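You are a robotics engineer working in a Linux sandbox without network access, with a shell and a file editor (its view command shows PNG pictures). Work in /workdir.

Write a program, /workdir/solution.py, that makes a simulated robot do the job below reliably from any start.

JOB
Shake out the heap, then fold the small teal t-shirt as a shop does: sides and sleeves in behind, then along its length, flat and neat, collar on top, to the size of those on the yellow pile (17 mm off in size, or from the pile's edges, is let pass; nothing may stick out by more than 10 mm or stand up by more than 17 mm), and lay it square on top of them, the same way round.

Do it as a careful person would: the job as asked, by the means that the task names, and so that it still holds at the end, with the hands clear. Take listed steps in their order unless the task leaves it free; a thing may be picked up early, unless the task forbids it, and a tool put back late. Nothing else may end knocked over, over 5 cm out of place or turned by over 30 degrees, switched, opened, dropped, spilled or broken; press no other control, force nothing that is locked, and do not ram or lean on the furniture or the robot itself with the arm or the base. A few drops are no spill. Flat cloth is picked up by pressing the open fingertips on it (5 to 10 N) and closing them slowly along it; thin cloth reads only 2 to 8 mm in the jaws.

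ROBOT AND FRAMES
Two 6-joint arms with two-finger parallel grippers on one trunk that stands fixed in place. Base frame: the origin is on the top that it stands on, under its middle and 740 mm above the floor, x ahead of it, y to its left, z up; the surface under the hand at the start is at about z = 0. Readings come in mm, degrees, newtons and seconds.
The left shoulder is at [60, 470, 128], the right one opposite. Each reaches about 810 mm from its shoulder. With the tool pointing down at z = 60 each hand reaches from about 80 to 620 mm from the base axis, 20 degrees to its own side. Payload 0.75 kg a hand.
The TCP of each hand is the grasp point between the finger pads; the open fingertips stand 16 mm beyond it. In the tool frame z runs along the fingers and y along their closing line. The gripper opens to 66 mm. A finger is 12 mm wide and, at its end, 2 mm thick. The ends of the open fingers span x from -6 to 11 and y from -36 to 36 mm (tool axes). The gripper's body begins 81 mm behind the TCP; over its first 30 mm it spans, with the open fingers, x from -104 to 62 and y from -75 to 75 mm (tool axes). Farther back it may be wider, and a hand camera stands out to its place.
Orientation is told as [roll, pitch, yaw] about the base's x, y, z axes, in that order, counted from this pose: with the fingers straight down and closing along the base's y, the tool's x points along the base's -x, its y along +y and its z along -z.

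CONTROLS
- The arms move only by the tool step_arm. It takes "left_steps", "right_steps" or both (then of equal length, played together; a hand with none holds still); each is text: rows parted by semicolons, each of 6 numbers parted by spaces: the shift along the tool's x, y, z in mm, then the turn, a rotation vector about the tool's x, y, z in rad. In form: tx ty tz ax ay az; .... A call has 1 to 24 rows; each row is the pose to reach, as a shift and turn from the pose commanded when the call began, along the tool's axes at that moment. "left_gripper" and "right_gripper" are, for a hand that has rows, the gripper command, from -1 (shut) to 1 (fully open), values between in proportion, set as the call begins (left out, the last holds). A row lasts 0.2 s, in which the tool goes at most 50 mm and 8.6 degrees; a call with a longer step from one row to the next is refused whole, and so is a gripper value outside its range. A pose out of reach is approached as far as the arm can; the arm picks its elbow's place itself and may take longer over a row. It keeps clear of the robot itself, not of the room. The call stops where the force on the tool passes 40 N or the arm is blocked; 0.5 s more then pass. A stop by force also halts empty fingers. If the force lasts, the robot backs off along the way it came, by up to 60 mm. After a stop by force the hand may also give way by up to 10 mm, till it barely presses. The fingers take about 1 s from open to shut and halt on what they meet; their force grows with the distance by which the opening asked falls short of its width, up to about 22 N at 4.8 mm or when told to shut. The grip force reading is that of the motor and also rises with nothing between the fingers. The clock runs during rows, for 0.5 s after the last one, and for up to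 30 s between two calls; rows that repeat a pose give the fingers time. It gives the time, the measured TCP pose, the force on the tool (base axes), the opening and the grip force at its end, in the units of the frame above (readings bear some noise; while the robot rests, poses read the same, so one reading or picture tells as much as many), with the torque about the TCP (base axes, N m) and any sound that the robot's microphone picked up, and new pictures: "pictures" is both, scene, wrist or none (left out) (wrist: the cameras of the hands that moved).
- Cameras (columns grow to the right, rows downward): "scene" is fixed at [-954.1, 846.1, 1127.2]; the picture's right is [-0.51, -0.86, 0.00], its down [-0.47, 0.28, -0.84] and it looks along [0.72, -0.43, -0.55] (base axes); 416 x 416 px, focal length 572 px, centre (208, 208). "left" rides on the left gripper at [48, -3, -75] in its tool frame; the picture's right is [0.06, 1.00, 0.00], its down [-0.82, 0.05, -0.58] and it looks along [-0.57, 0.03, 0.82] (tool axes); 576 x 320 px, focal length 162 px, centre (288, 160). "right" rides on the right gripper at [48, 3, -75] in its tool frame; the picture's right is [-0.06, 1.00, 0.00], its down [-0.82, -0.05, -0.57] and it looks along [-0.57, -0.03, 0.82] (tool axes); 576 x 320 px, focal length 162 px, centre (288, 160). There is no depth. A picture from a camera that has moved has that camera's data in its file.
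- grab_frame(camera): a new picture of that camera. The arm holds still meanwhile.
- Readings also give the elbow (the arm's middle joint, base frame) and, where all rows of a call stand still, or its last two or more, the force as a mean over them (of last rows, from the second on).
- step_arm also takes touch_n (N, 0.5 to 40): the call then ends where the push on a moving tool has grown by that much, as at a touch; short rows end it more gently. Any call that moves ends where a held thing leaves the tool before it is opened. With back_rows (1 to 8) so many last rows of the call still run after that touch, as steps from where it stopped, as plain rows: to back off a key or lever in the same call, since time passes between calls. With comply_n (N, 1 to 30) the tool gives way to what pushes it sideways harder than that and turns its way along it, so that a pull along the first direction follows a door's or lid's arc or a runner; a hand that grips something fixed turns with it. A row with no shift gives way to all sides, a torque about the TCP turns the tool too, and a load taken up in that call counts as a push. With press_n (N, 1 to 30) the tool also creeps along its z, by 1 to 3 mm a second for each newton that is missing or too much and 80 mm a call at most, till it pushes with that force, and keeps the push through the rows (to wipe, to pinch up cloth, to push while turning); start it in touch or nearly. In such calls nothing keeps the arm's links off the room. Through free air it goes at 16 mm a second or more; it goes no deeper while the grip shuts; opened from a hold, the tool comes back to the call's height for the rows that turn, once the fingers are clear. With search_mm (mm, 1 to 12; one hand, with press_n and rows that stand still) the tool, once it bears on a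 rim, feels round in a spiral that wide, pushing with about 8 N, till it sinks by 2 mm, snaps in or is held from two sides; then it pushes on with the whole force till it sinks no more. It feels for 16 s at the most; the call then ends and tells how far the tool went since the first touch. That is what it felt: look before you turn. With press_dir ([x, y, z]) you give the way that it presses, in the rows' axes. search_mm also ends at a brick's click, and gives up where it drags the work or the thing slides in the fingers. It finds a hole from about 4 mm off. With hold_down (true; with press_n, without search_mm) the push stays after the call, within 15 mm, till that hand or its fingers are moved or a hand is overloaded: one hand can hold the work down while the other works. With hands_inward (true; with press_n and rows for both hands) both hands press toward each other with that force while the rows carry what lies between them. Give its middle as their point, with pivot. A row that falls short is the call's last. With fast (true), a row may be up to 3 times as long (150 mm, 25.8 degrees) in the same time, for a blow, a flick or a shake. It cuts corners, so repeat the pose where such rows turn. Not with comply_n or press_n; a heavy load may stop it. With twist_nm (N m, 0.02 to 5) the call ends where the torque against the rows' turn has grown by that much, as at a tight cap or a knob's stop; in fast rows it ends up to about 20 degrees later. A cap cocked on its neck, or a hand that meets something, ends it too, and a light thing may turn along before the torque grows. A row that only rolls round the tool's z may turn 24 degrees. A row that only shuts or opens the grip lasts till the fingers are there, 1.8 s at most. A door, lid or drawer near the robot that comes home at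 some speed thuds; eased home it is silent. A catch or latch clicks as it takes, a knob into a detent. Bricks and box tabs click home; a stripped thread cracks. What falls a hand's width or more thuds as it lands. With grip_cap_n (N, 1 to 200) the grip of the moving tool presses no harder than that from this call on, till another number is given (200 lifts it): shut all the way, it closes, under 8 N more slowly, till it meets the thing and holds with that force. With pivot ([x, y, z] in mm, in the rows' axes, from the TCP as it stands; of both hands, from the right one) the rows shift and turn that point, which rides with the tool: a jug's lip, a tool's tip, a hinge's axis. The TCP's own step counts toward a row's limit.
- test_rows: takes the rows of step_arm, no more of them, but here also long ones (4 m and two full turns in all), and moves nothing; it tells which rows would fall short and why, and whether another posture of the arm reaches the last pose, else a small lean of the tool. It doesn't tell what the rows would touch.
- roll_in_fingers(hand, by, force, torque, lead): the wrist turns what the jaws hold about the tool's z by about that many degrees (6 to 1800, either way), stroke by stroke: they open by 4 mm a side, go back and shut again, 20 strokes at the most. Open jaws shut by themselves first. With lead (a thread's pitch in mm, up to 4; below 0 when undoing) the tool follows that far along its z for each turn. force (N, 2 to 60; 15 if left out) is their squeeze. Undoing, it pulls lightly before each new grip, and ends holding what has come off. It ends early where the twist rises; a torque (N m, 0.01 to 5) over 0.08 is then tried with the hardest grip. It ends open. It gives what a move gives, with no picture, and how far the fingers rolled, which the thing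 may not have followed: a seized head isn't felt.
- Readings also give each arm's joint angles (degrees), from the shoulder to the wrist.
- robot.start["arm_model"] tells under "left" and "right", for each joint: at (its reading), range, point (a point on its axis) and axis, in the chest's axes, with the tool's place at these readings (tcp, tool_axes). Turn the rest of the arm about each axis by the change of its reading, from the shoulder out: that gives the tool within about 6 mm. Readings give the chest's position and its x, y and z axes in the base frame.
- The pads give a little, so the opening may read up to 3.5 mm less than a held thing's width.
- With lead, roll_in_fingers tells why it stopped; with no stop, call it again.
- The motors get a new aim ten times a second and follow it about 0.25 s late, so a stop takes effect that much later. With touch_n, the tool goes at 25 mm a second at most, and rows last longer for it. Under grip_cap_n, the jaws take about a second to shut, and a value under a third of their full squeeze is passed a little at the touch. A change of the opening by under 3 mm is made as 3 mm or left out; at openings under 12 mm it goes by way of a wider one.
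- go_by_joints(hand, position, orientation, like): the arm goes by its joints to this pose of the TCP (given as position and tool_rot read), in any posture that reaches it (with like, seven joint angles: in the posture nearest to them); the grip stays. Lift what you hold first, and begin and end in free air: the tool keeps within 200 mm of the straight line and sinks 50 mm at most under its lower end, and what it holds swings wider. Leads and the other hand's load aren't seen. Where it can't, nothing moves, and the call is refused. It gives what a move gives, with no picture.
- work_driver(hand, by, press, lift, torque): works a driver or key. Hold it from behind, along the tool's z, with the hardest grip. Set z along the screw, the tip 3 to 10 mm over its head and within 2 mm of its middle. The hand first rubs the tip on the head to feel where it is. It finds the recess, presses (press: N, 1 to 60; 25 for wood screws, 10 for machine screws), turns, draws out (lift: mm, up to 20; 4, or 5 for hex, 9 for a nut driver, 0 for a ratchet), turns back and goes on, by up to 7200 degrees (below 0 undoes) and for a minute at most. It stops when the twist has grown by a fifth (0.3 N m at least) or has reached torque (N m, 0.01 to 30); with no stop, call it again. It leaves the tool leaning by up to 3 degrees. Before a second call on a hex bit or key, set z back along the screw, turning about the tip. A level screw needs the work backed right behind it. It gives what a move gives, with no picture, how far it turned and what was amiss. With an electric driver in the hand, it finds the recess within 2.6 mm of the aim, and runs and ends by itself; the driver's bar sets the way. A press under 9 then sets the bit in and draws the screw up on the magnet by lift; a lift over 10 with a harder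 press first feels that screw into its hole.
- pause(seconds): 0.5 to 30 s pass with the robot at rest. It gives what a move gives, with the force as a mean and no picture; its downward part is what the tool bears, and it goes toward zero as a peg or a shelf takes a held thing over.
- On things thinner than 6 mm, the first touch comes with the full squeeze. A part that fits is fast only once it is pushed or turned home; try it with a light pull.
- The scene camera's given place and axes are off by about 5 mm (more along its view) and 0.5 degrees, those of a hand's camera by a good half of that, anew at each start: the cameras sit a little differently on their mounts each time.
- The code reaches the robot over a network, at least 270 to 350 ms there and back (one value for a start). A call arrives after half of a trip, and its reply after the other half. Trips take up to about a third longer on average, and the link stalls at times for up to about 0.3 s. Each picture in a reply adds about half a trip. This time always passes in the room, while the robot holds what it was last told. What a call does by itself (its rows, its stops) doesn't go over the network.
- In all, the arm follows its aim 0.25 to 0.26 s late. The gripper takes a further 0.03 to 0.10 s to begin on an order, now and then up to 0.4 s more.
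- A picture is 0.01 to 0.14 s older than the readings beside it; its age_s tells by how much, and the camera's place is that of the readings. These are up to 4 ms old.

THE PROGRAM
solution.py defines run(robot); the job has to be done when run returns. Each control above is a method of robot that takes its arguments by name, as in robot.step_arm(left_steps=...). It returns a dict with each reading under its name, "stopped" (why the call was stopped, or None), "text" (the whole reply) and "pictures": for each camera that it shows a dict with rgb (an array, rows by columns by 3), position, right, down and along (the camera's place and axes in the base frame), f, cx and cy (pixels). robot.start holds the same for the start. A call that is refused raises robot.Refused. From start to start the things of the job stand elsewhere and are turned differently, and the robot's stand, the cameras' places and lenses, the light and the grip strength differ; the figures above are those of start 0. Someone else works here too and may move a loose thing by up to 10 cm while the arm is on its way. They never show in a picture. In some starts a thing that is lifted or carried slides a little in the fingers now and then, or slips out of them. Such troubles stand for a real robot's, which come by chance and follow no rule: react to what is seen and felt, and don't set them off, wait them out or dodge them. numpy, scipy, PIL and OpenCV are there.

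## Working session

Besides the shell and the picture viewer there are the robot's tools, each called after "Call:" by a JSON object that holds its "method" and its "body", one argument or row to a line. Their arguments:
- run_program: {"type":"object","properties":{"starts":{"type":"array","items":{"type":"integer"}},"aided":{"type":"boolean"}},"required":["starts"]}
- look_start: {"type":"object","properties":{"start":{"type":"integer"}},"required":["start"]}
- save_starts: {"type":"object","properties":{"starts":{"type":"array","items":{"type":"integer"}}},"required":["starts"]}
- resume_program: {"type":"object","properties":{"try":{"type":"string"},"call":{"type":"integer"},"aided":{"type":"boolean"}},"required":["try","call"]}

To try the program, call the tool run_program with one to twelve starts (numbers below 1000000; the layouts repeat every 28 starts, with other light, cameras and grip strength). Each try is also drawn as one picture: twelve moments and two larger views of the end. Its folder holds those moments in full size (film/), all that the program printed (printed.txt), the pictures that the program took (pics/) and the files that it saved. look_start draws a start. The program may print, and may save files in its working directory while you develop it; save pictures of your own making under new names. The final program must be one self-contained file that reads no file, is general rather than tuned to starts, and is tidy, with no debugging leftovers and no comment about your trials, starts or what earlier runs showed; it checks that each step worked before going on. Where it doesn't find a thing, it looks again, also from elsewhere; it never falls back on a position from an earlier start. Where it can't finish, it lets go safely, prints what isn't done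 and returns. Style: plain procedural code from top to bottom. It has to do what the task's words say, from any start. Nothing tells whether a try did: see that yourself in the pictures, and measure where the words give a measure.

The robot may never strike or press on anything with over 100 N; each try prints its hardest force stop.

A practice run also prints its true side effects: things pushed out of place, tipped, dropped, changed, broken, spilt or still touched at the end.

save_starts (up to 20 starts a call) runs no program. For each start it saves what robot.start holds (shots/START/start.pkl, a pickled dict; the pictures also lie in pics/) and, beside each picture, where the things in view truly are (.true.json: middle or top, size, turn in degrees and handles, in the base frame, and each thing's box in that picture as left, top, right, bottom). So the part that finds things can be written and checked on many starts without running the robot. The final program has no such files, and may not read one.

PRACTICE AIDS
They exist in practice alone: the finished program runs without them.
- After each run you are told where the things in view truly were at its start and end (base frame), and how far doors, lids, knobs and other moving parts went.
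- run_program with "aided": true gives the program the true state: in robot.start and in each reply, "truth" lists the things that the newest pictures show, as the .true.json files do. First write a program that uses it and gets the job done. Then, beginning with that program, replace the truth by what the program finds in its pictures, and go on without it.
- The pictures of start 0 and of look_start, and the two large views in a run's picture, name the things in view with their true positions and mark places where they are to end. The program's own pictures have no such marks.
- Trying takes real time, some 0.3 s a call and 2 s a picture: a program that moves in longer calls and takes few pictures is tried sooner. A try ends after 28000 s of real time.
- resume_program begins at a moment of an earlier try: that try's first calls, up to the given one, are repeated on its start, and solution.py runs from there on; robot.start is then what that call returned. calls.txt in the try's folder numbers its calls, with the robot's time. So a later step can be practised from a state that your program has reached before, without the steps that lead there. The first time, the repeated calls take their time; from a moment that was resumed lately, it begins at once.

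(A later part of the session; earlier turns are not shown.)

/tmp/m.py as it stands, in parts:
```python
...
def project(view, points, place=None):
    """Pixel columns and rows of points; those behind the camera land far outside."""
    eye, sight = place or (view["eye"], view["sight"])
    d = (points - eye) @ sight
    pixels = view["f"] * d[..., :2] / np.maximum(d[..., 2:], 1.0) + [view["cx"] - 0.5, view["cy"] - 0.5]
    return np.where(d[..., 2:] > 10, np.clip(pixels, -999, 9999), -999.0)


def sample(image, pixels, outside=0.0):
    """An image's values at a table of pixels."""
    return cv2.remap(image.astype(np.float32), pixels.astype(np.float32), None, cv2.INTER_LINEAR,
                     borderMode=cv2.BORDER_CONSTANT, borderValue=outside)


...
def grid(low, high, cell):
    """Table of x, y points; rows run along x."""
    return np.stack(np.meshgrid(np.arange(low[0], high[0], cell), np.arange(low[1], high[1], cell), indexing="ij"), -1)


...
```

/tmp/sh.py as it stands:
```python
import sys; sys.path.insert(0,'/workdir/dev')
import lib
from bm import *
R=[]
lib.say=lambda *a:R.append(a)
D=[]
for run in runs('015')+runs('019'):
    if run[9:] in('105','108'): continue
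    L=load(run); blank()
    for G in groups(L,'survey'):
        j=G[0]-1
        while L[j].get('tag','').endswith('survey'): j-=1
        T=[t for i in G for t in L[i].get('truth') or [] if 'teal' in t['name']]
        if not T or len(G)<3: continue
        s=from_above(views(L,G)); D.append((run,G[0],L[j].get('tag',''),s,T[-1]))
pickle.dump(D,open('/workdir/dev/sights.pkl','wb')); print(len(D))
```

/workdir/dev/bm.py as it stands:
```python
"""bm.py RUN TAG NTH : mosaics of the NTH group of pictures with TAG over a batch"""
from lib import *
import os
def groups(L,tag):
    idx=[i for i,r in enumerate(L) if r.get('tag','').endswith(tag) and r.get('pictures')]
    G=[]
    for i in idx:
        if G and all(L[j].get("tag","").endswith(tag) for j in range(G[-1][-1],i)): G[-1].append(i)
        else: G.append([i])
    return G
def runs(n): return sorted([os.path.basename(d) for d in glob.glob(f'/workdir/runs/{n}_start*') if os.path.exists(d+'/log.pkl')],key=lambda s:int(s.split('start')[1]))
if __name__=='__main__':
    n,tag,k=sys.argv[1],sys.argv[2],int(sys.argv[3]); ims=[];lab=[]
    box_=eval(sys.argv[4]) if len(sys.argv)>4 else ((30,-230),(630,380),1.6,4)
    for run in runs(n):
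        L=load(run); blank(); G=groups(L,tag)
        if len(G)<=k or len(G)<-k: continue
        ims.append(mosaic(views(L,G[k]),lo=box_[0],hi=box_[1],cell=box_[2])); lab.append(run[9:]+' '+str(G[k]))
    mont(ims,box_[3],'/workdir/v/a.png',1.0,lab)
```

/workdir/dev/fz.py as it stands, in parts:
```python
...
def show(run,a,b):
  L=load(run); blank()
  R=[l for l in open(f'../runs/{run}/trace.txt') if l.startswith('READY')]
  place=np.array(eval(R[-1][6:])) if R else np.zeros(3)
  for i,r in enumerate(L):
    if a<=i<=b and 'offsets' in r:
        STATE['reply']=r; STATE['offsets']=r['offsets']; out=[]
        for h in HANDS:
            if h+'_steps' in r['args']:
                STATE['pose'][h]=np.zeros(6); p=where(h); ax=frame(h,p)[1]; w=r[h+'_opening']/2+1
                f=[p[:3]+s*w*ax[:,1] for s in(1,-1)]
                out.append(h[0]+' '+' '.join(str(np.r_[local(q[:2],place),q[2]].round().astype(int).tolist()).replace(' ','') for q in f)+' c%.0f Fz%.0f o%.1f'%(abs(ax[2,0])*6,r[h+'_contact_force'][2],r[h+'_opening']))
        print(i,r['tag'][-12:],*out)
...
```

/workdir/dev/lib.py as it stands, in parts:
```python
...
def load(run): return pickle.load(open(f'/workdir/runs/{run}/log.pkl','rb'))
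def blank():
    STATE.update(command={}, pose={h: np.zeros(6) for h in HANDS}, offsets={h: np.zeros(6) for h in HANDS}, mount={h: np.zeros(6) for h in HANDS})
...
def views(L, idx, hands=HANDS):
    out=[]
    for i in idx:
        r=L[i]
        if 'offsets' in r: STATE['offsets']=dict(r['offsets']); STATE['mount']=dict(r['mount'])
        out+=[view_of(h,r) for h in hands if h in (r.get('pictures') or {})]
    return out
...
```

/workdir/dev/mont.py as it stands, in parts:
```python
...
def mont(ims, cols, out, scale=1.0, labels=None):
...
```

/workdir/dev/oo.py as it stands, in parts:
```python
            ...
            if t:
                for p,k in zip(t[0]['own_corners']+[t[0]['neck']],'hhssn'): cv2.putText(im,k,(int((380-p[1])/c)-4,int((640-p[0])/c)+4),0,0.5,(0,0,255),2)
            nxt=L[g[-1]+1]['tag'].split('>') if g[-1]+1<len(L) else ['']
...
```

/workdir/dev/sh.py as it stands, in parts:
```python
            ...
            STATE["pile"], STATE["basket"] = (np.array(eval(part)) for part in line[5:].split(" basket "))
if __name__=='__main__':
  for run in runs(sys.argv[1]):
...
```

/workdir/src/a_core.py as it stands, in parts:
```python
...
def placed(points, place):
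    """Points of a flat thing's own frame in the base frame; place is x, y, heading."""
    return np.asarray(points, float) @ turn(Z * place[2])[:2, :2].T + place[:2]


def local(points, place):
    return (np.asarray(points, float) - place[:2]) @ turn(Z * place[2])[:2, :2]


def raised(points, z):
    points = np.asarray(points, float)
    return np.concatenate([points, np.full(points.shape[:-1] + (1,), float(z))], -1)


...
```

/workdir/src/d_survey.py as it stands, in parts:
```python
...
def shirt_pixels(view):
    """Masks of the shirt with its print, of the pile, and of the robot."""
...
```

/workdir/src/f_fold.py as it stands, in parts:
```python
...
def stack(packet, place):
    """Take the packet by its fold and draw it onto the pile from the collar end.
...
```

View /workdir/v/a.png

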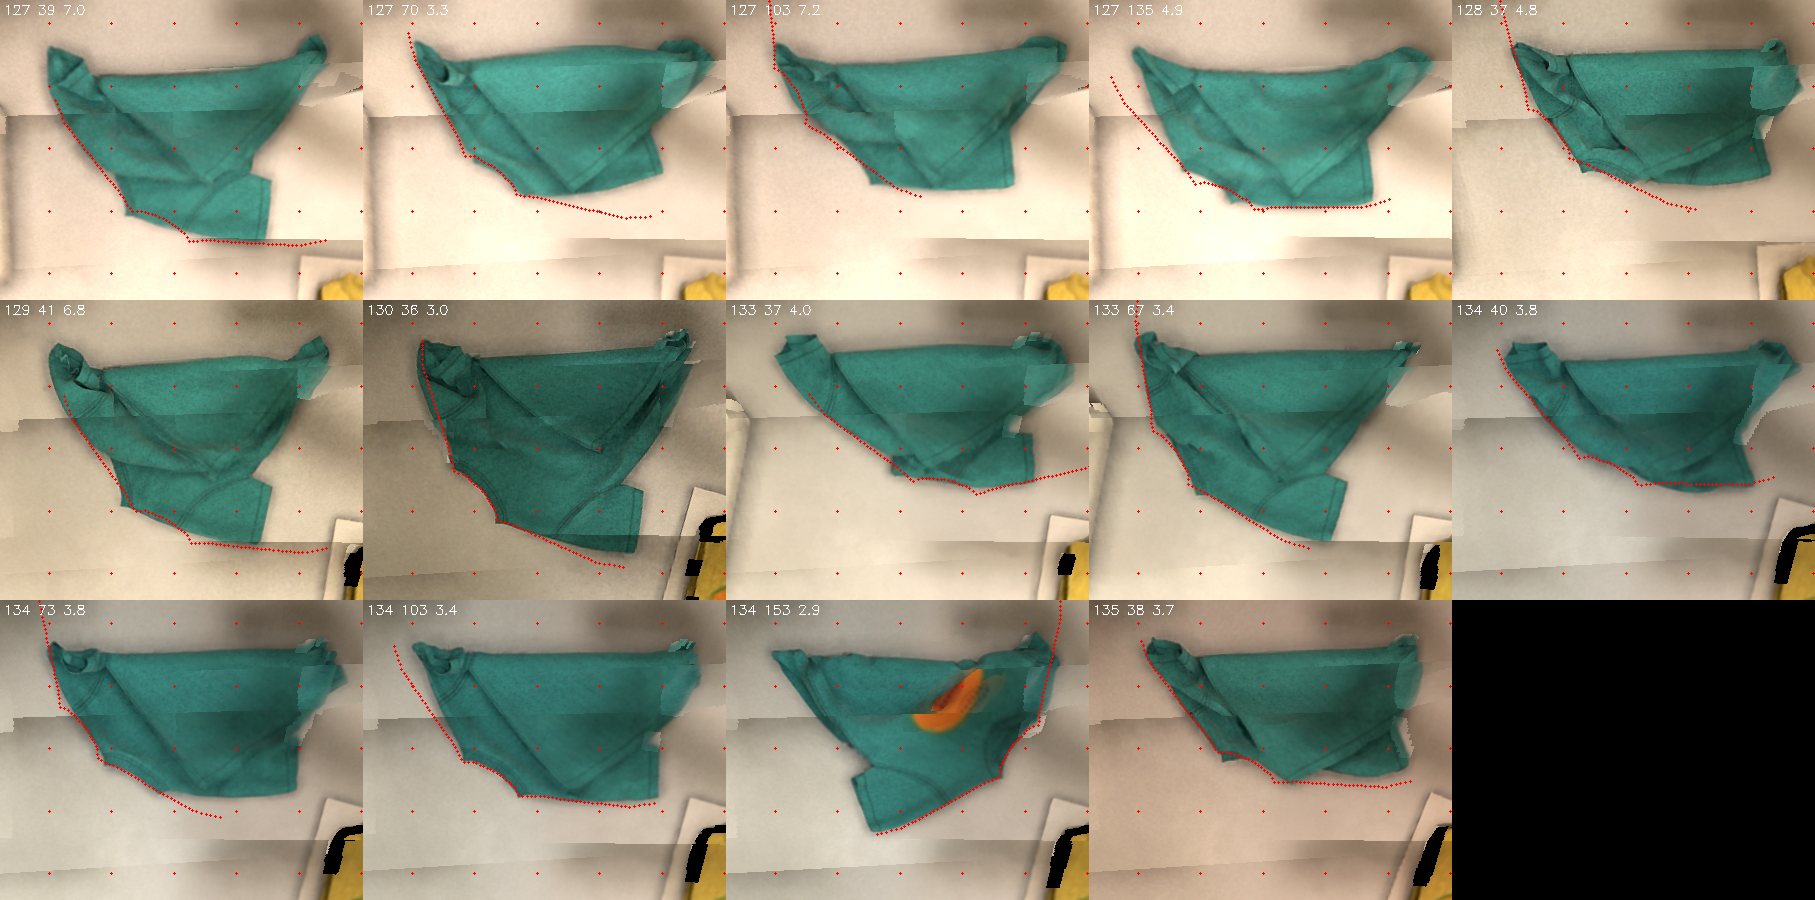

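```bash
cd /workdir/dev; cat > st.py <<'E'
"""st.py NNN: the shirt at each survey from READY on, in the shirt's frame"""
from sh import *
def aligned(V,place,z=6,cell=1.35,lo=(-30,-260),hi=(470,260)):
    P=grid(lo,hi,cell); X3=raised(placed(P,place),z); acc=0; W=0
    for v in V:
        px=project(v,X3); im=np.stack([sample(v['rgb'][...,k],px) for k in(2,1,0)],-1)
        d=X3-v['eye']; dist=np.linalg.norm(d,axis=-1)
        w=(sample(~shirt_pixels(v)[2],px)>.99)*((-d[...,2]/dist)**2/dist*300)**8
        acc=acc+im*w[...,None]; W=W+w
    im=np.ascontiguousarray(np.clip(acc/(W[...,None]+1e-20)*1.6,0,255).astype(np.uint8)[::-1,::-1])
    to=lambda p:(int((P[0,-1,1]-p[1])/cell),int((P[-1,0,0]-p[0])/cell))
    for y in(-90,90):
        for x in range(0,441,20): cv2.circle(im,to((x,y)),1,(0,0,255),-1)
    return im,to
if __name__=='__main__':
  ims=[];lab=[]
  for run in runs(sys.argv[1]):
    R=[l for l in open(f'../runs/{run}/trace.txt') if l.startswith('READY')]
    if not R: continue
    place=np.array(eval(R[-1][6:])); L=load(run); blank()
    G=[g for g in groups(L,'survey') if 'fold_' in L[g[0]]['tag'] and 'length' not in L[g[0]]['tag']]
    for g in G[int(sys.argv[2]) if len(sys.argv)>2 else 0:]:
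        im,to=aligned(views(L,g),place,lo=(-30,-140),hi=(470,260 if g is not G[-1] else 140),cell=1.1)
        for t in L[g[-1]].get('truth') or []:
            if 'teal' in t['name']:
                for p in t['own_corners']: q=to(local(p[:2],place)); cv2.circle(im,q,3,(0,255,255),-1); cv2.putText(im,'%d'%p[2],(q[0]+4,q[1]),0,0.4,(0,255,255),1)
        ims.append(cv2.copyMakeBorder(im,0,0,364-im.shape[1],0,cv2.BORDER_CONSTANT) if len(sys.argv)<3 else im); lab.append(run[9:]+' %d'%g[0])
  mont(ims,int(sys.argv[3]) if len(sys.argv)>3 else 6,'/workdir/v/a.png',1.0,lab)
E
python st.py 025
```

```text
(no output)
```

View /workdir/v/a.png

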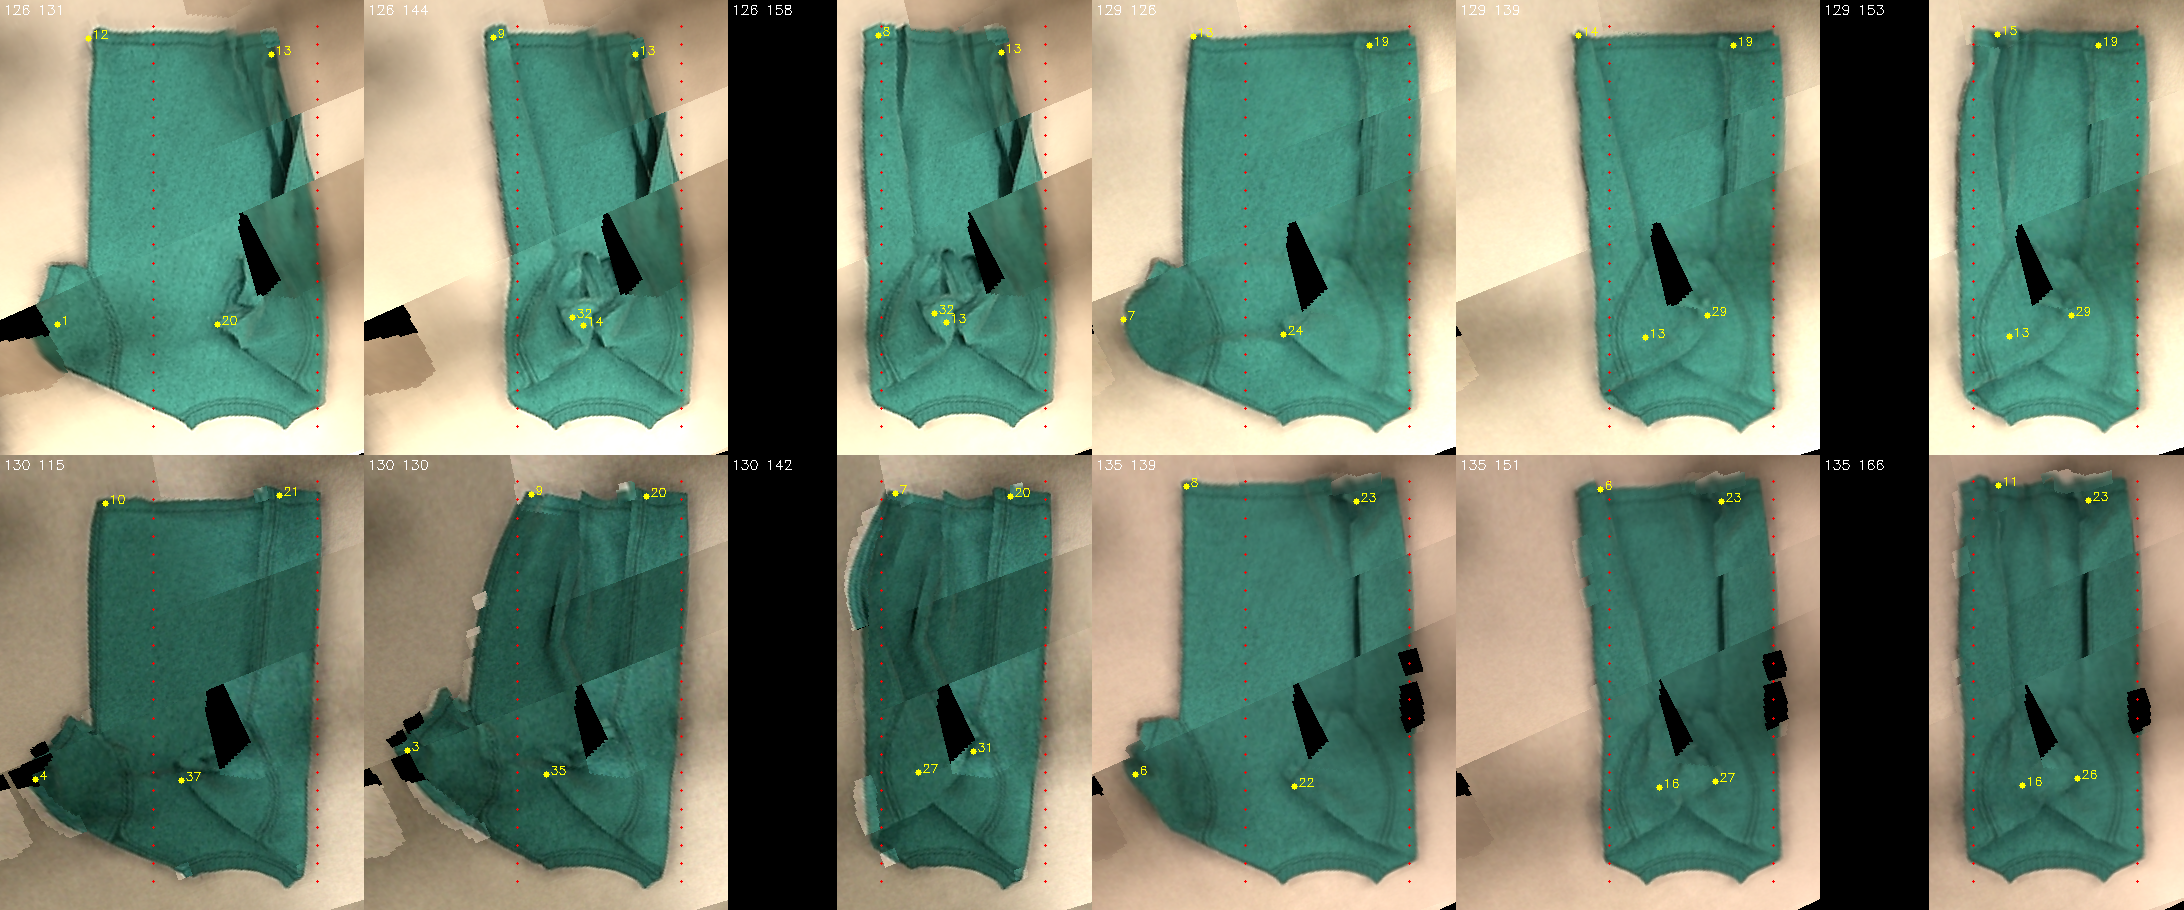

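```bash
cd /workdir; wc -l src/*.py; cat src/a_core.py src/b_see.py
```

```text
  267 src/a_core.py
  234 src/b_see.py
  232 src/c_hands.py
  203 src/d_survey.py
  198 src/e_spread.py
  154 src/f_fold.py
   72 src/z_dev.py
 1360 total
"""Shake out a heaped t-shirt, fold it as a shop does and lay it on the pile.

Lengths are mm, angles are degrees. A hand's pose is six numbers: x, y, z of the fingertips, how far
the fingers lean away from the shoulder, how far they lean to the left, and the roll about them.
"""
import cv2
import numpy as np
from scipy.ndimage import map_coordinates
from scipy.optimize import least_squares

HANDS = ("left", "right")
SHOULDER = {"left": np.array([60.0, 470.0, 128.0]), "right": np.array([60.0, -470.0, 128.0])}
UPPER_ARM, FOREARM, WRIST_TO_TCP, TCP_TO_TIP = 306.0, 300.0, 199.7, 16.0
DOWN = np.diag([-1.0, 1.0, -1.0])
X, Y, Z = np.eye(3)

STATE = {}


class Unfinished(Exception):
    """A step of the job could not be done."""


# ---------------------------------------------------------------- geometry

def unit(v):
    v = np.asarray(v, float)
    return v / (np.linalg.norm(v, axis=-1, keepdims=True) + 1e-9)


def turn(vector):
    """Rotation matrix of a rotation vector in degrees."""
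    return cv2.Rodrigues(np.radians(np.asarray(vector, float)))[0]


def rotation_vector(matrix):
    return np.degrees(cv2.Rodrigues(matrix)[0].ravel())


def heading(v):
    return float(np.degrees(np.arctan2(v[1], v[0])))


def toward(angle):
    return np.array([np.cos(np.radians(angle)), np.sin(np.radians(angle))])


def wrap(angle, period=360.0):
    return (angle + period / 2) % period - period / 2


def placed(points, place):
    """Points of a flat thing's own frame in the base frame; place is x, y, heading."""
    return np.asarray(points, float) @ turn(Z * place[2])[:2, :2].T + place[:2]


def local(points, place):
    return (np.asarray(points, float) - place[:2]) @ turn(Z * place[2])[:2, :2]


def raised(points, z):
    points = np.asarray(points, float)
    return np.concatenate([points, np.full(points.shape[:-1] + (1,), float(z))], -1)


def box(length, width):
    return np.array([[1, 1], [1, -1], [-1, -1], [-1, 1]]) * [length / 2, width / 2]


# ---------------------------------------------------------------- the arms

def frame(hand, pose):
    """TCP and tool axes of a pose."""
    azimuth = heading(pose[:2] - SHOULDER[hand][:2])
    axes = turn(Z * azimuth) @ turn(-Y * pose[3]) @ turn(X * pose[4]) @ DOWN @ turn(Z * pose[5])
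    return pose[:3] - TCP_TO_TIP * axes[:, 2], axes


def pose_for(hand, tip, fingers, closing, roll_near=0.0, period=180.0):
    """The pose whose fingers point along one direction and close along another."""
    tip = np.asarray(tip, float)
    d = turn(-Z * heading(tip[:2] - SHOULDER[hand][:2])) @ unit(fingers)
    pose = np.r_[tip, np.degrees(np.arctan2(d[0], -d[2])), np.degrees(np.arcsin(d[1])), 0.0]
    axes = frame(hand, pose)[1]
    roll = np.degrees(np.arctan2(-closing @ axes[:, 0], closing @ axes[:, 1]))
    pose[5] = roll_near + wrap(roll - roll_near, period)
    return pose


def joints(hand, tcp, axes):
    """A point and the axis of each joint, and the bend of the wrist."""
    shoulder = SHOULDER[hand]
    wrist = tcp - WRIST_TO_TCP * axes[:, 2]
    span = np.linalg.norm(wrist - shoulder)
    out = unit(wrist - shoulder)
    side = unit(np.cross(Z, out))
    cos = np.clip((UPPER_ARM ** 2 + span ** 2 - FOREARM ** 2) / (2 * UPPER_ARM * span), -1, 1)
    elbow = shoulder + UPPER_ARM * (cos * out + np.sqrt(1 - cos ** 2) * np.cross(out, side))
    forearm = unit(wrist - elbow)
    pitch = np.cross(forearm, axes[:, 2])
    pitch = unit(pitch * np.sign(pitch @ side) + 0.01 * side)
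    bend = np.degrees(np.arccos(np.clip(forearm @ axes[:, 2], -1, 1)))
    return [(shoulder, Z), (shoulder, side), (elbow, side), (wrist, forearm), (wrist, pitch), (tcp, axes[:, 2])], bend


def near_wall(hand, chain):
    """Whether the right elbow has swung back toward the wall."""
    return hand == "right" and (chain[2][0] - SHOULDER[hand])[:2] @ unit((chain[3][0] - SHOULDER[hand])[:2]) < -42


def off_wall(hand, pose):
    """A pose with the fingers leant so that the elbow keeps off the wall."""
    while pose[3] > -45 and near_wall(hand, joints(hand, *frame(hand, pose))[0]):
        pose = pose - [0, 0, 0, 1, 0, 0]
    return pose


def reachable(hand, pose):
    chain, bend = joints(hand, *frame(hand, pose))
    wrist = chain[3][0] - SHOULDER[hand]
    in_front = wrist[:2] @ unit(pose[:2] - SHOULDER[hand][:2]) > 70
    return in_front and 180 < np.linalg.norm(wrist) < 580 and bend < 122 and not near_wall(hand, chain)


def eased(hand, tip, closing, fingers, roll_near, period):
    """The pose nearest to the one asked that the arm reaches with ease by leaning the fingers, or None."""
    tip = np.asarray(tip, float)
    side = unit(np.cross(Z, tip - SHOULDER[hand]))
    closing = side if closing is None else np.r_[closing, 0.0][:3]
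    for lean in sorted(range(-45, 101, 3), key=abs):
        pose = pose_for(hand, tip, turn(-side * lean) @ unit(fingers), closing, roll_near, period)
        if reachable(hand, pose):
            return pose
    return None


def easy_pose(hand, tip, closing=None, fingers=-Z, roll_near=0.0, period=180.0):
    pose = eased(hand, tip, closing, fingers, roll_near, period)
    if pose is None:
        raise Unfinished("a place lies out of the %s hand's reach" % hand)
    return pose


def shifted(hand, pose, by):
    """A pose moved elsewhere, turned as little as may be."""
    axes = frame(hand, pose)[1]
    return easy_pose(hand, pose[:3] + by, axes[:, 1], axes[:, 2], pose[5])


def joint_error(chain, offsets):
    """Rotation and shift from where the motors read the hand to where it is."""
    spin, shift = np.eye(3), np.zeros(3)
    for (point, axis), angle in zip(chain, offsets):
        step = turn(axis * angle)
        shift = shift + spin @ (point - step @ point)
        spin = spin @ step
    return spin, shift


def reading(hand, reply):
    roll, pitch, yaw = reply[hand + "_tool_rot"]
    return np.array(reply[hand + "_position"], float), turn(Z * yaw) @ turn(Y * pitch) @ turn(X * roll) @ DOWN


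def where(hand):
    """The pose that a hand has got to."""
    tcp, axes = reading(hand, STATE["reply"])
    spin, shift = joint_error(joints(hand, tcp, axes)[0], STATE["offsets"][hand])
    tcp, axes = spin @ tcp + shift, spin @ axes
    return pose_for(hand, tcp + TCP_TO_TIP * axes[:, 2], axes[:, 2], axes[:, 1], STATE["pose"][hand][5], 360.0)


def command_for(hand, pose):
    """What the motors must read for a pose. A nearly straight wrist is kept in the arm's plane."""
    goal, goal_axes = frame(hand, pose)
    share = np.clip((joints(hand, goal, goal_axes)[1] - 15) / 15, 0, 1)
    tcp, axes = goal, goal_axes
    for _ in range(3):
        spin, shift = joint_error(joints(hand, tcp, axes)[0], STATE["offsets"][hand])
        tip = spin.T @ (pose[:3] - shift)
        plain = frame(hand, np.r_[tip, pose[3:]])[1]
        axes = turn(share * rotation_vector(spin.T @ goal_axes @ plain.T)) @ plain
        tcp = tip - TCP_TO_TIP * axes[:, 2]
    return tcp, axes


def resync(hand):
    STATE["command"][hand] = reading(hand, STATE["reply"])
    STATE["pose"][hand] = where(hand)


def row_text(hand, commands):
    tcp, axes = STATE["command"][hand]
    rows = [np.r_[axes.T @ (p - tcp), np.radians(rotation_vector(axes.T @ r))] for p, r in commands]
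    return ";".join(" ".join("%.5f" % v for v in row) for row in rows)


def plan(routes, step=45.0, swivel=7.5):
    """Cut the hands' routes into rows; the hands pass their waypoints together."""
    now = {hand: STATE["pose"][hand] for hand in routes}
    last = {hand: STATE["command"][hand] for hand in routes}
    rows = {hand: [] for hand in routes}
    for i in range(max(len(route) for route in routes.values())):
        goal = {hand: np.array(route[min(i, len(route) - 1)], float) for hand, route in routes.items()}
        count = 1
        while True:
            part, excess = {}, 0.0
            for hand in routes:
                poses = [off_wall(hand, pose) for pose in np.linspace(now[hand], goal[hand], count + 1)[1:]]
                part[hand] = [(pose, command_for(hand, pose)) for pose in poses]
                chain = [last[hand]] + [command for _, command in part[hand]]
                for (p, r), (q, s) in zip(chain, chain[1:]):
                    excess = max(excess, np.linalg.norm(q - p) / step, np.linalg.norm(rotation_vector(r.T @ s)) / swivel)
            if excess <= 1:
                break
            if count > 150:
                raise Unfinished("no smooth way for the hand")
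            count = max(count + 1, int(count * min(excess, 8)))
        for hand in routes:
            rows[hand] += part[hand]
            last[hand] = part[hand][-1][1]
        now = goal
    return rows


def move(routes, grip=None, step=45.0, swivel=7.5, rest=0, **options):
    """Take each hand through its waypoints. Tells whether the whole way was gone."""
    routes = {hand: np.atleast_2d(np.array(route, float)) for hand, route in routes.items()}
    rows = plan(routes, step, swivel)
    rows = {hand: part + [part[-1]] * rest for hand, part in rows.items()}
    count = len(next(iter(rows.values())))
    for first in range(0, count, 24):
        arguments = dict(options)
        if first + 24 < count:
            arguments.pop("pictures", None)
        for hand, part in rows.items():
            arguments[hand + "_steps"] = row_text(hand, [command for _, command in part[first:first + 24]])
            if grip is not None and first == 0:
                arguments[hand + "_gripper"] = grip
        reply = STATE["reply"] = STATE["robot"].step_arm(**arguments)
        cut_short = bool(reply["stopped"]) or any("out of reach" in key for key in reply)
        for hand, part in rows.items():
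            pose, (tcp, axes) = part[first:first + 24][-1]
            crept = ((reading(hand, reply)[0] - tcp) @ axes[:, 2] + 3) * axes[:, 2] * ("press_n" in options)
            STATE["pose"][hand], STATE["command"][hand] = pose + np.r_[crept, 0, 0, 0], (tcp + crept, axes)
            if cut_short:
                resync(hand)
        if cut_short:
            return False
    return True


def jaws(width):
    """Gripper command for an opening."""
    return width / 33.0 - 1.0


def stay(hands, **options):
    return move({hand: STATE["pose"][hand] for hand in hands}, **options)


def begin(robot):
    STATE.update(robot=robot, reply=robot.start, command={}, pose={hand: np.zeros(6) for hand in HANDS},
                 offsets={hand: np.zeros(6) for hand in HANDS}, mount={hand: np.zeros(6) for hand in HANDS})
    for hand in HANDS:
        resync(hand)


# ---------------------------------------------------------------- pictures

PILE_SIZE, PILE_TOP = np.array([229.0, 189.0]), 50.0
BOARD_SIZE, BOARD_TOP = np.array([280.0, 240.0]), 8.0
BASKET_SIZE, BASKET_TOP = np.array([300.0, 146.0]), 90.0
FINGER_CORNERS = np.array([[9.2, -33.5, 16.0], [9.2, 33.5, 16.0]])


def colours(rgb):
    """Masks of the teal cloth, its orange print, the yellow pile and the black robot."""
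    r, g, b = cv2.GaussianBlur(rgb.astype(np.float32), (0, 0), 0.8).transpose(2, 0, 1)
    teal = (g - r) / (g + r + 20) > 0.06
    warm = (r - b) / (r + 20) > 0.55
    orange = warm & (g < 0.58 * r)
    return {"teal": teal, "orange": orange, "yellow": warm & ~orange, "dark": ~teal & (np.maximum(r, g) < 50)}


def view_of(hand, reply):
    picture = reply["pictures"][hand]
    tcp, axes = reading(hand, reply)
    view = dict(picture, hand=hand, tcp=tcp, axes=axes, chain=joints(hand, tcp, axes)[0], **colours(picture["rgb"]))
    view["eye"], view["sight"] = camera_place(view, STATE["offsets"][hand], STATE["mount"][hand])
    return view


def camera_place(view, offsets, mount):
    spin, shift = joint_error(view["chain"], offsets)
    sight = turn(view["axes"] @ mount[:3]) @ np.stack([view["right"], view["down"], view["along"]], 1)
    return spin @ (view["position"] + view["axes"] @ mount[3:]) + shift, spin @ sight


def project(view, points, place=None):
    """Pixel columns and rows of points; those behind the camera land far outside."""
    eye, sight = place or (view["eye"], view["sight"])
    d = (points - eye) @ sight
    pixels = view["f"] * d[..., :2] / np.maximum(d[..., 2:], 1.0) + [view["cx"] - 0.5, view["cy"] - 0.5]
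    return np.where(d[..., 2:] > 10, np.clip(pixels, -999, 9999), -999.0)


def sample(image, pixels, outside=0.0):
    """An image's values at a table of pixels."""
    return cv2.remap(image.astype(np.float32), pixels.astype(np.float32), None, cv2.INTER_LINEAR,
                     borderMode=cv2.BORDER_CONSTANT, borderValue=outside)


def grown(mask, size):
    return cv2.dilate(mask.astype(np.uint8), np.ones((size, size), np.uint8)) > 0


def grid(low, high, cell):
    """Table of x, y points; rows run along x."""
    return np.stack(np.meshgrid(np.arange(low[0], high[0], cell), np.arange(low[1], high[1], cell), indexing="ij"), -1)


def drawn(polygon, points):
    """Mask of a polygon on a grid."""
    cell = points[1, 0, 0] - points[0, 0, 0]
    mask = np.zeros(points.shape[:2], np.uint8)
    corners = np.round((np.asarray(polygon) - points[0, 0])[:, ::-1] / cell * 16).astype(np.int32)
    return cv2.fillPoly(mask, [corners], 1, shift=4).astype(np.float32)


def rough_pile(views):
    """Place of the pile from its colours; the print lies away from the collar."""
    points, patch = grid((-200, -600), (600, 300), 6.0), grid((-168, -168), (169, 169), 6.0)
    body, emblem = 0.0, 0.0
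    for view in views:
        pixels = project(view, raised(points, PILE_TOP - 5))
        pile = view["yellow"] | view["orange"]
        body = body + sample(np.where(pile, 1.0, np.where(view["dark"], 0.0, -0.7)), pixels)
        emblem = emblem + sample(view["orange"], pixels)
    best, place = 0.0, None
    for angle in range(-180, 180, 4):
        here = np.array([0.0, 0.0, angle])
        score = (cv2.filter2D(body, -1, drawn(placed(box(*PILE_SIZE), here), patch))
                 + cv2.filter2D(emblem, -1, drawn(placed(box(90, 130) - [50, 0], here), patch)))
        if score.max() > best:
            best, place = score.max(), np.r_[points.reshape(-1, 2)[score.argmax()], angle]
    return place if best * 36 > 0.4 * PILE_SIZE.prod() else None


def find_basket(views):
    """Place of the basket, from its bright rim and the dark line at its foot."""
    points, patch = grid((60, 260), (680, 720), 3.0), grid((-180, -180), (181, 181), 3.0)
    bright, dark = 0.0, 0.0
    for view in views:
        fine, wide = (cv2.GaussianBlur(np.log(view["rgb"].astype(np.float32).mean(2) + 8), (0, 0), blur) for blur in (0.8, 3))
        free = ~grown(view["dark"] | view["teal"], 11)
        ridges, edges = np.clip(fine - wide, -0.08, 0.08) * free, np.minimum(np.hypot(*np.gradient(fine)), 0.04) * free
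        bright = bright + sample(ridges + edges / 2, project(view, raised(points, BASKET_TOP)))
        dark = dark - sample(ridges, project(view, raised(points, 0)))
    best, place = -np.inf, None
    for angle in range(-40, 41, 2):
        outer, inner, foot = (drawn(placed(shape, np.array([0.0, 0.0, angle])), patch) for shape in
                              (box(*BASKET_SIZE + 2), box(*BASKET_SIZE - 10), box(240, 6) - [0, BASKET_SIZE[1] / 2]))
        score = cv2.filter2D(bright, -1, outer - inner) + cv2.filter2D(dark, -1, foot)
        if score.max() > best:
            best, place = score.max(), np.r_[points.reshape(-1, 2)[score.argmax()], angle]
    return place


# ---------------------------------------------------------------- calibration

def finger_corners(views):
    """Pixels of the open fingers' tips, which stay dark in all pictures of a hand."""
    bright = np.percentile([view["rgb"].mean(2) for view in views], 70, axis=0)
    bright = cv2.resize(cv2.GaussianBlur(bright.astype(np.float32), (0, 0), 0.6), None, fx=4, fy=4)
    corners = []
    for column, inward in ((232, 1), (343, -1)):
        window = bright[4 * 105:4 * 150, 4 * (column - 22):4 * (column + 22)]
        rows, columns = np.nonzero(window < np.mean(np.percentile(window, [3, 70])))
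        i = np.argmax(0.6 * inward * columns - rows)
        corners.append([column - 22 + (columns[i] - 1.5) / 4, 105 + (rows[i] - 1.5) / 4])
    return np.array(corners)


def landmarks(room):
    """Points on the edges of the board and of the table: where, along what, toward the bright side."""
    front, left, back = room[5:8]
    board = raised(placed(box(*room[3:5]), room[:3]), BOARD_TOP)
    table = raised([[front, -560], [front, left], [back, left], [back, -560]], 0.0) @ turn(Z * room[8]).T
    edges = [(board[i - 1], board[i], 30) for i in range(4)] + [(table[i], table[i + 1], 60) for i in range(3)]
    points = np.vstack([a + (b - a) * np.linspace(0.05, 0.95, n)[:, None] for a, b, n in edges])
    along = np.vstack([np.tile(unit(b - a), (n, 1)) for a, b, n in edges])
    return points, along, np.cross(along, Z), np.repeat(np.arange(7), [n for _, _, n in edges])


def edge_strengths(view, points, along, inward, offsets):
    """How much brighter the picture gets across each edge point, at some pixel offsets."""
    if "shade" not in view:
        view["shade"] = np.log(cv2.GaussianBlur(view["rgb"][..., 2].astype(np.float32), (0, 0), 0.7) + 8)
        view["busy"] = grown(view["teal"] | view["yellow"] | view["orange"] | view["dark"], 5)
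    pixels = project(view, points)
    tangent = unit(project(view, points + along) - pixels)
    normal = tangent[:, ::-1] * [-1, 1]
    normal *= np.sign(((project(view, points + inward) - pixels) * normal).sum(1))[:, None]
    line = pixels[:, None] + offsets[None, :, None] * normal[:, None]
    strength = sum(sample(view["shade"], line + (normal + k * tangent)[:, None], np.nan)
                   - sample(view["shade"], line + (k * tangent - normal)[:, None], np.nan) for k in (-2, 0, 2)) / 3
    strength[(sample(view["busy"], line, 1.0) > 0) | np.isnan(strength)] = -1
    return pixels, normal, strength


def edge_matches(view, room, reach, edges):
    points, along, inward, edge = landmarks(room)
    offsets = np.arange(-reach, reach + 0.1, 0.5)
    pixels, normal, strength = edge_strengths(view, points, along, inward, offsets)
    peak = np.clip(strength.argmax(1), 1, len(offsets) - 2)
    before, top, after = (strength[np.arange(len(peak)), peak + k] for k in (-1, 0, 1))
    good = (top > 0.04) & (top >= before) & (top >= after) & (np.minimum(before, after) > 0) & (edge < edges)
    good &= strength[:, len(offsets) // 2] > -1
    shift = offsets[peak] + 0.25 * (before - after) / np.minimum(before - 2 * top + after, -1e-6)
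    return np.nonzero(good)[0], (pixels + shift[:, None] * normal)[good], normal[good]


def scan_table(views, room):
    """Put the table's edges where the pictures agree on them."""
    for k, values in ((5, np.arange(-260, 20, 5)), (6, np.arange(540, 760, 5)), (7, np.arange(620, 900, 5))):
        scores = []
        for value in values:
            room[k] = value
            points, along, inward, edge = landmarks(room)
            mine = edge == k - 1
            scores.append(sum(np.clip(edge_strengths(view, points[mine], along[mine], inward[mine],
                                                     np.arange(-2.0, 3))[2].max(1), 0, 0.2).sum() for view in views))
        room[k] = values[np.argmax(np.convolve(scores, [1, 2, 3, 2, 1], "same"))]


def on_plane(view, pixels, height, place=None):
    """Where the rays through some pixels meet a level plane."""
    eye, sight = place or (view["eye"], view["sight"])
    rays = raised((pixels - [view["cx"] - 0.5, view["cy"] - 0.5]) / view["f"], 1.0) @ sight.T
    return (eye + rays * (height - eye[2]) / np.minimum(rays[:, 2:], -0.01))[:, :2]


def pile_rim(view, pile):
    """Some pixels on the rim of the yellow pile."""
    yellow = cv2.morphologyEx(view["yellow"].astype(np.uint8), cv2.MORPH_OPEN, np.ones((3, 3))) > 0
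    pixels = np.argwhere(yellow & grown(~yellow & ~view["orange"], 3))[::6, ::-1]
    return pixels[np.linalg.norm(on_plane(view, pixels, 35) - pile[:2], axis=1) < 260]


def calibrate(views, pile):
    """Find the joints' offsets and the cameras' mounts that make all pictures agree. Tells whether they do.

    First the yellow cloth is brought within the pile's outline, then the edges are matched ever more closely.
    """
    tips = {hand: finger_corners([view for view in views if view["hand"] == hand]) for hand in HANDS}
    rims = [pile_rim(view, pile) for view in views]
    prior = np.r_[np.zeros(24), pile, BOARD_SIZE, -100, 625, 750, 0]
    spread = np.r_[np.tile([1.3, 0.8, 1.0, 2.5, 1.8, 2.5, 0.3, 0.3, 0.3, 3, 3, 3], 2), 40, 40, 8, 1, 1, 200, 200, 200, 0.3]
    value = prior.copy()

    def place_of(view, value):
        mine = value[12 * HANDS.index(view["hand"]):][:12]
        return camera_place(view, mine[:6], mine[6:])

    def misfit(value, matches):
        if matches:
            points = landmarks(value[24:])[0]
            parts = [((project(view, points[index], place_of(view, value)) - pixels) * normal).sum(1)
                     for view, (index, pixels, normal) in zip(views, matches)]
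        else:
            spots = np.vstack([on_plane(view, pixels, 35, place_of(view, value)) for view, pixels in zip(views, rims)])
            parts = [np.maximum(np.abs(local(spots, value[24:27])) - PILE_SIZE / 2 + 8, 0).ravel()]
        for k, hand in enumerate(HANDS):
            view = next(view for view in views if view["hand"] == hand)
            place = camera_place(view, np.zeros(6), value[12 * k + 6:12 * k + 12])
            parts.append((project(view, view["tcp"] + FINGER_CORNERS @ view["axes"].T, place) - tips[hand]).ravel())
        return np.concatenate(parts)

    for stage, reach in enumerate((90, 40, 14, 8, 14, 8, 5, 3, 2.5)):
        if stage == 4:
            scan_table(views, value[24:])
        matches = [edge_matches(view, value[24:], reach, 4 if stage < 4 else 7) for view in views if stage > 1]
        for _ in range(3):
            error = misfit(value, matches)
            slope = np.stack([(misfit(value + 1e-3 * spread * e, matches) - error) * 1e3 for e in np.eye(len(value))], 1)
            weight = 1 / (1 + (5 * error / reach) ** 2) / np.clip(reach / 2, 1.5, 10) ** 2
            weight[-8:] = 2 / (1 + (error[-8:] / 4) ** 2)
            value -= spread * np.linalg.solve(slope.T @ (slope * weight[:, None]) + np.eye(len(value)),
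                                              slope.T @ (weight * error) + (value - prior) / spread)
        for view in views:
            view["eye"], view["sight"] = place_of(view, value)
    owners = np.repeat([view["hand"] for view in views], [len(match[0]) for match in matches])
    if min(np.sum(np.abs(error[:-8][owners == hand]) < 1) for hand in HANDS) < 24 * len(views):
        for view in views:
            view["eye"], view["sight"] = place_of(view, prior)
        return False
    for k, hand in enumerate(HANDS):
        STATE["offsets"][hand], STATE["mount"][hand] = value[12 * k:12 * k + 6], value[12 * k + 6:12 * k + 12]
    say("room", value[24:])
    return True
```

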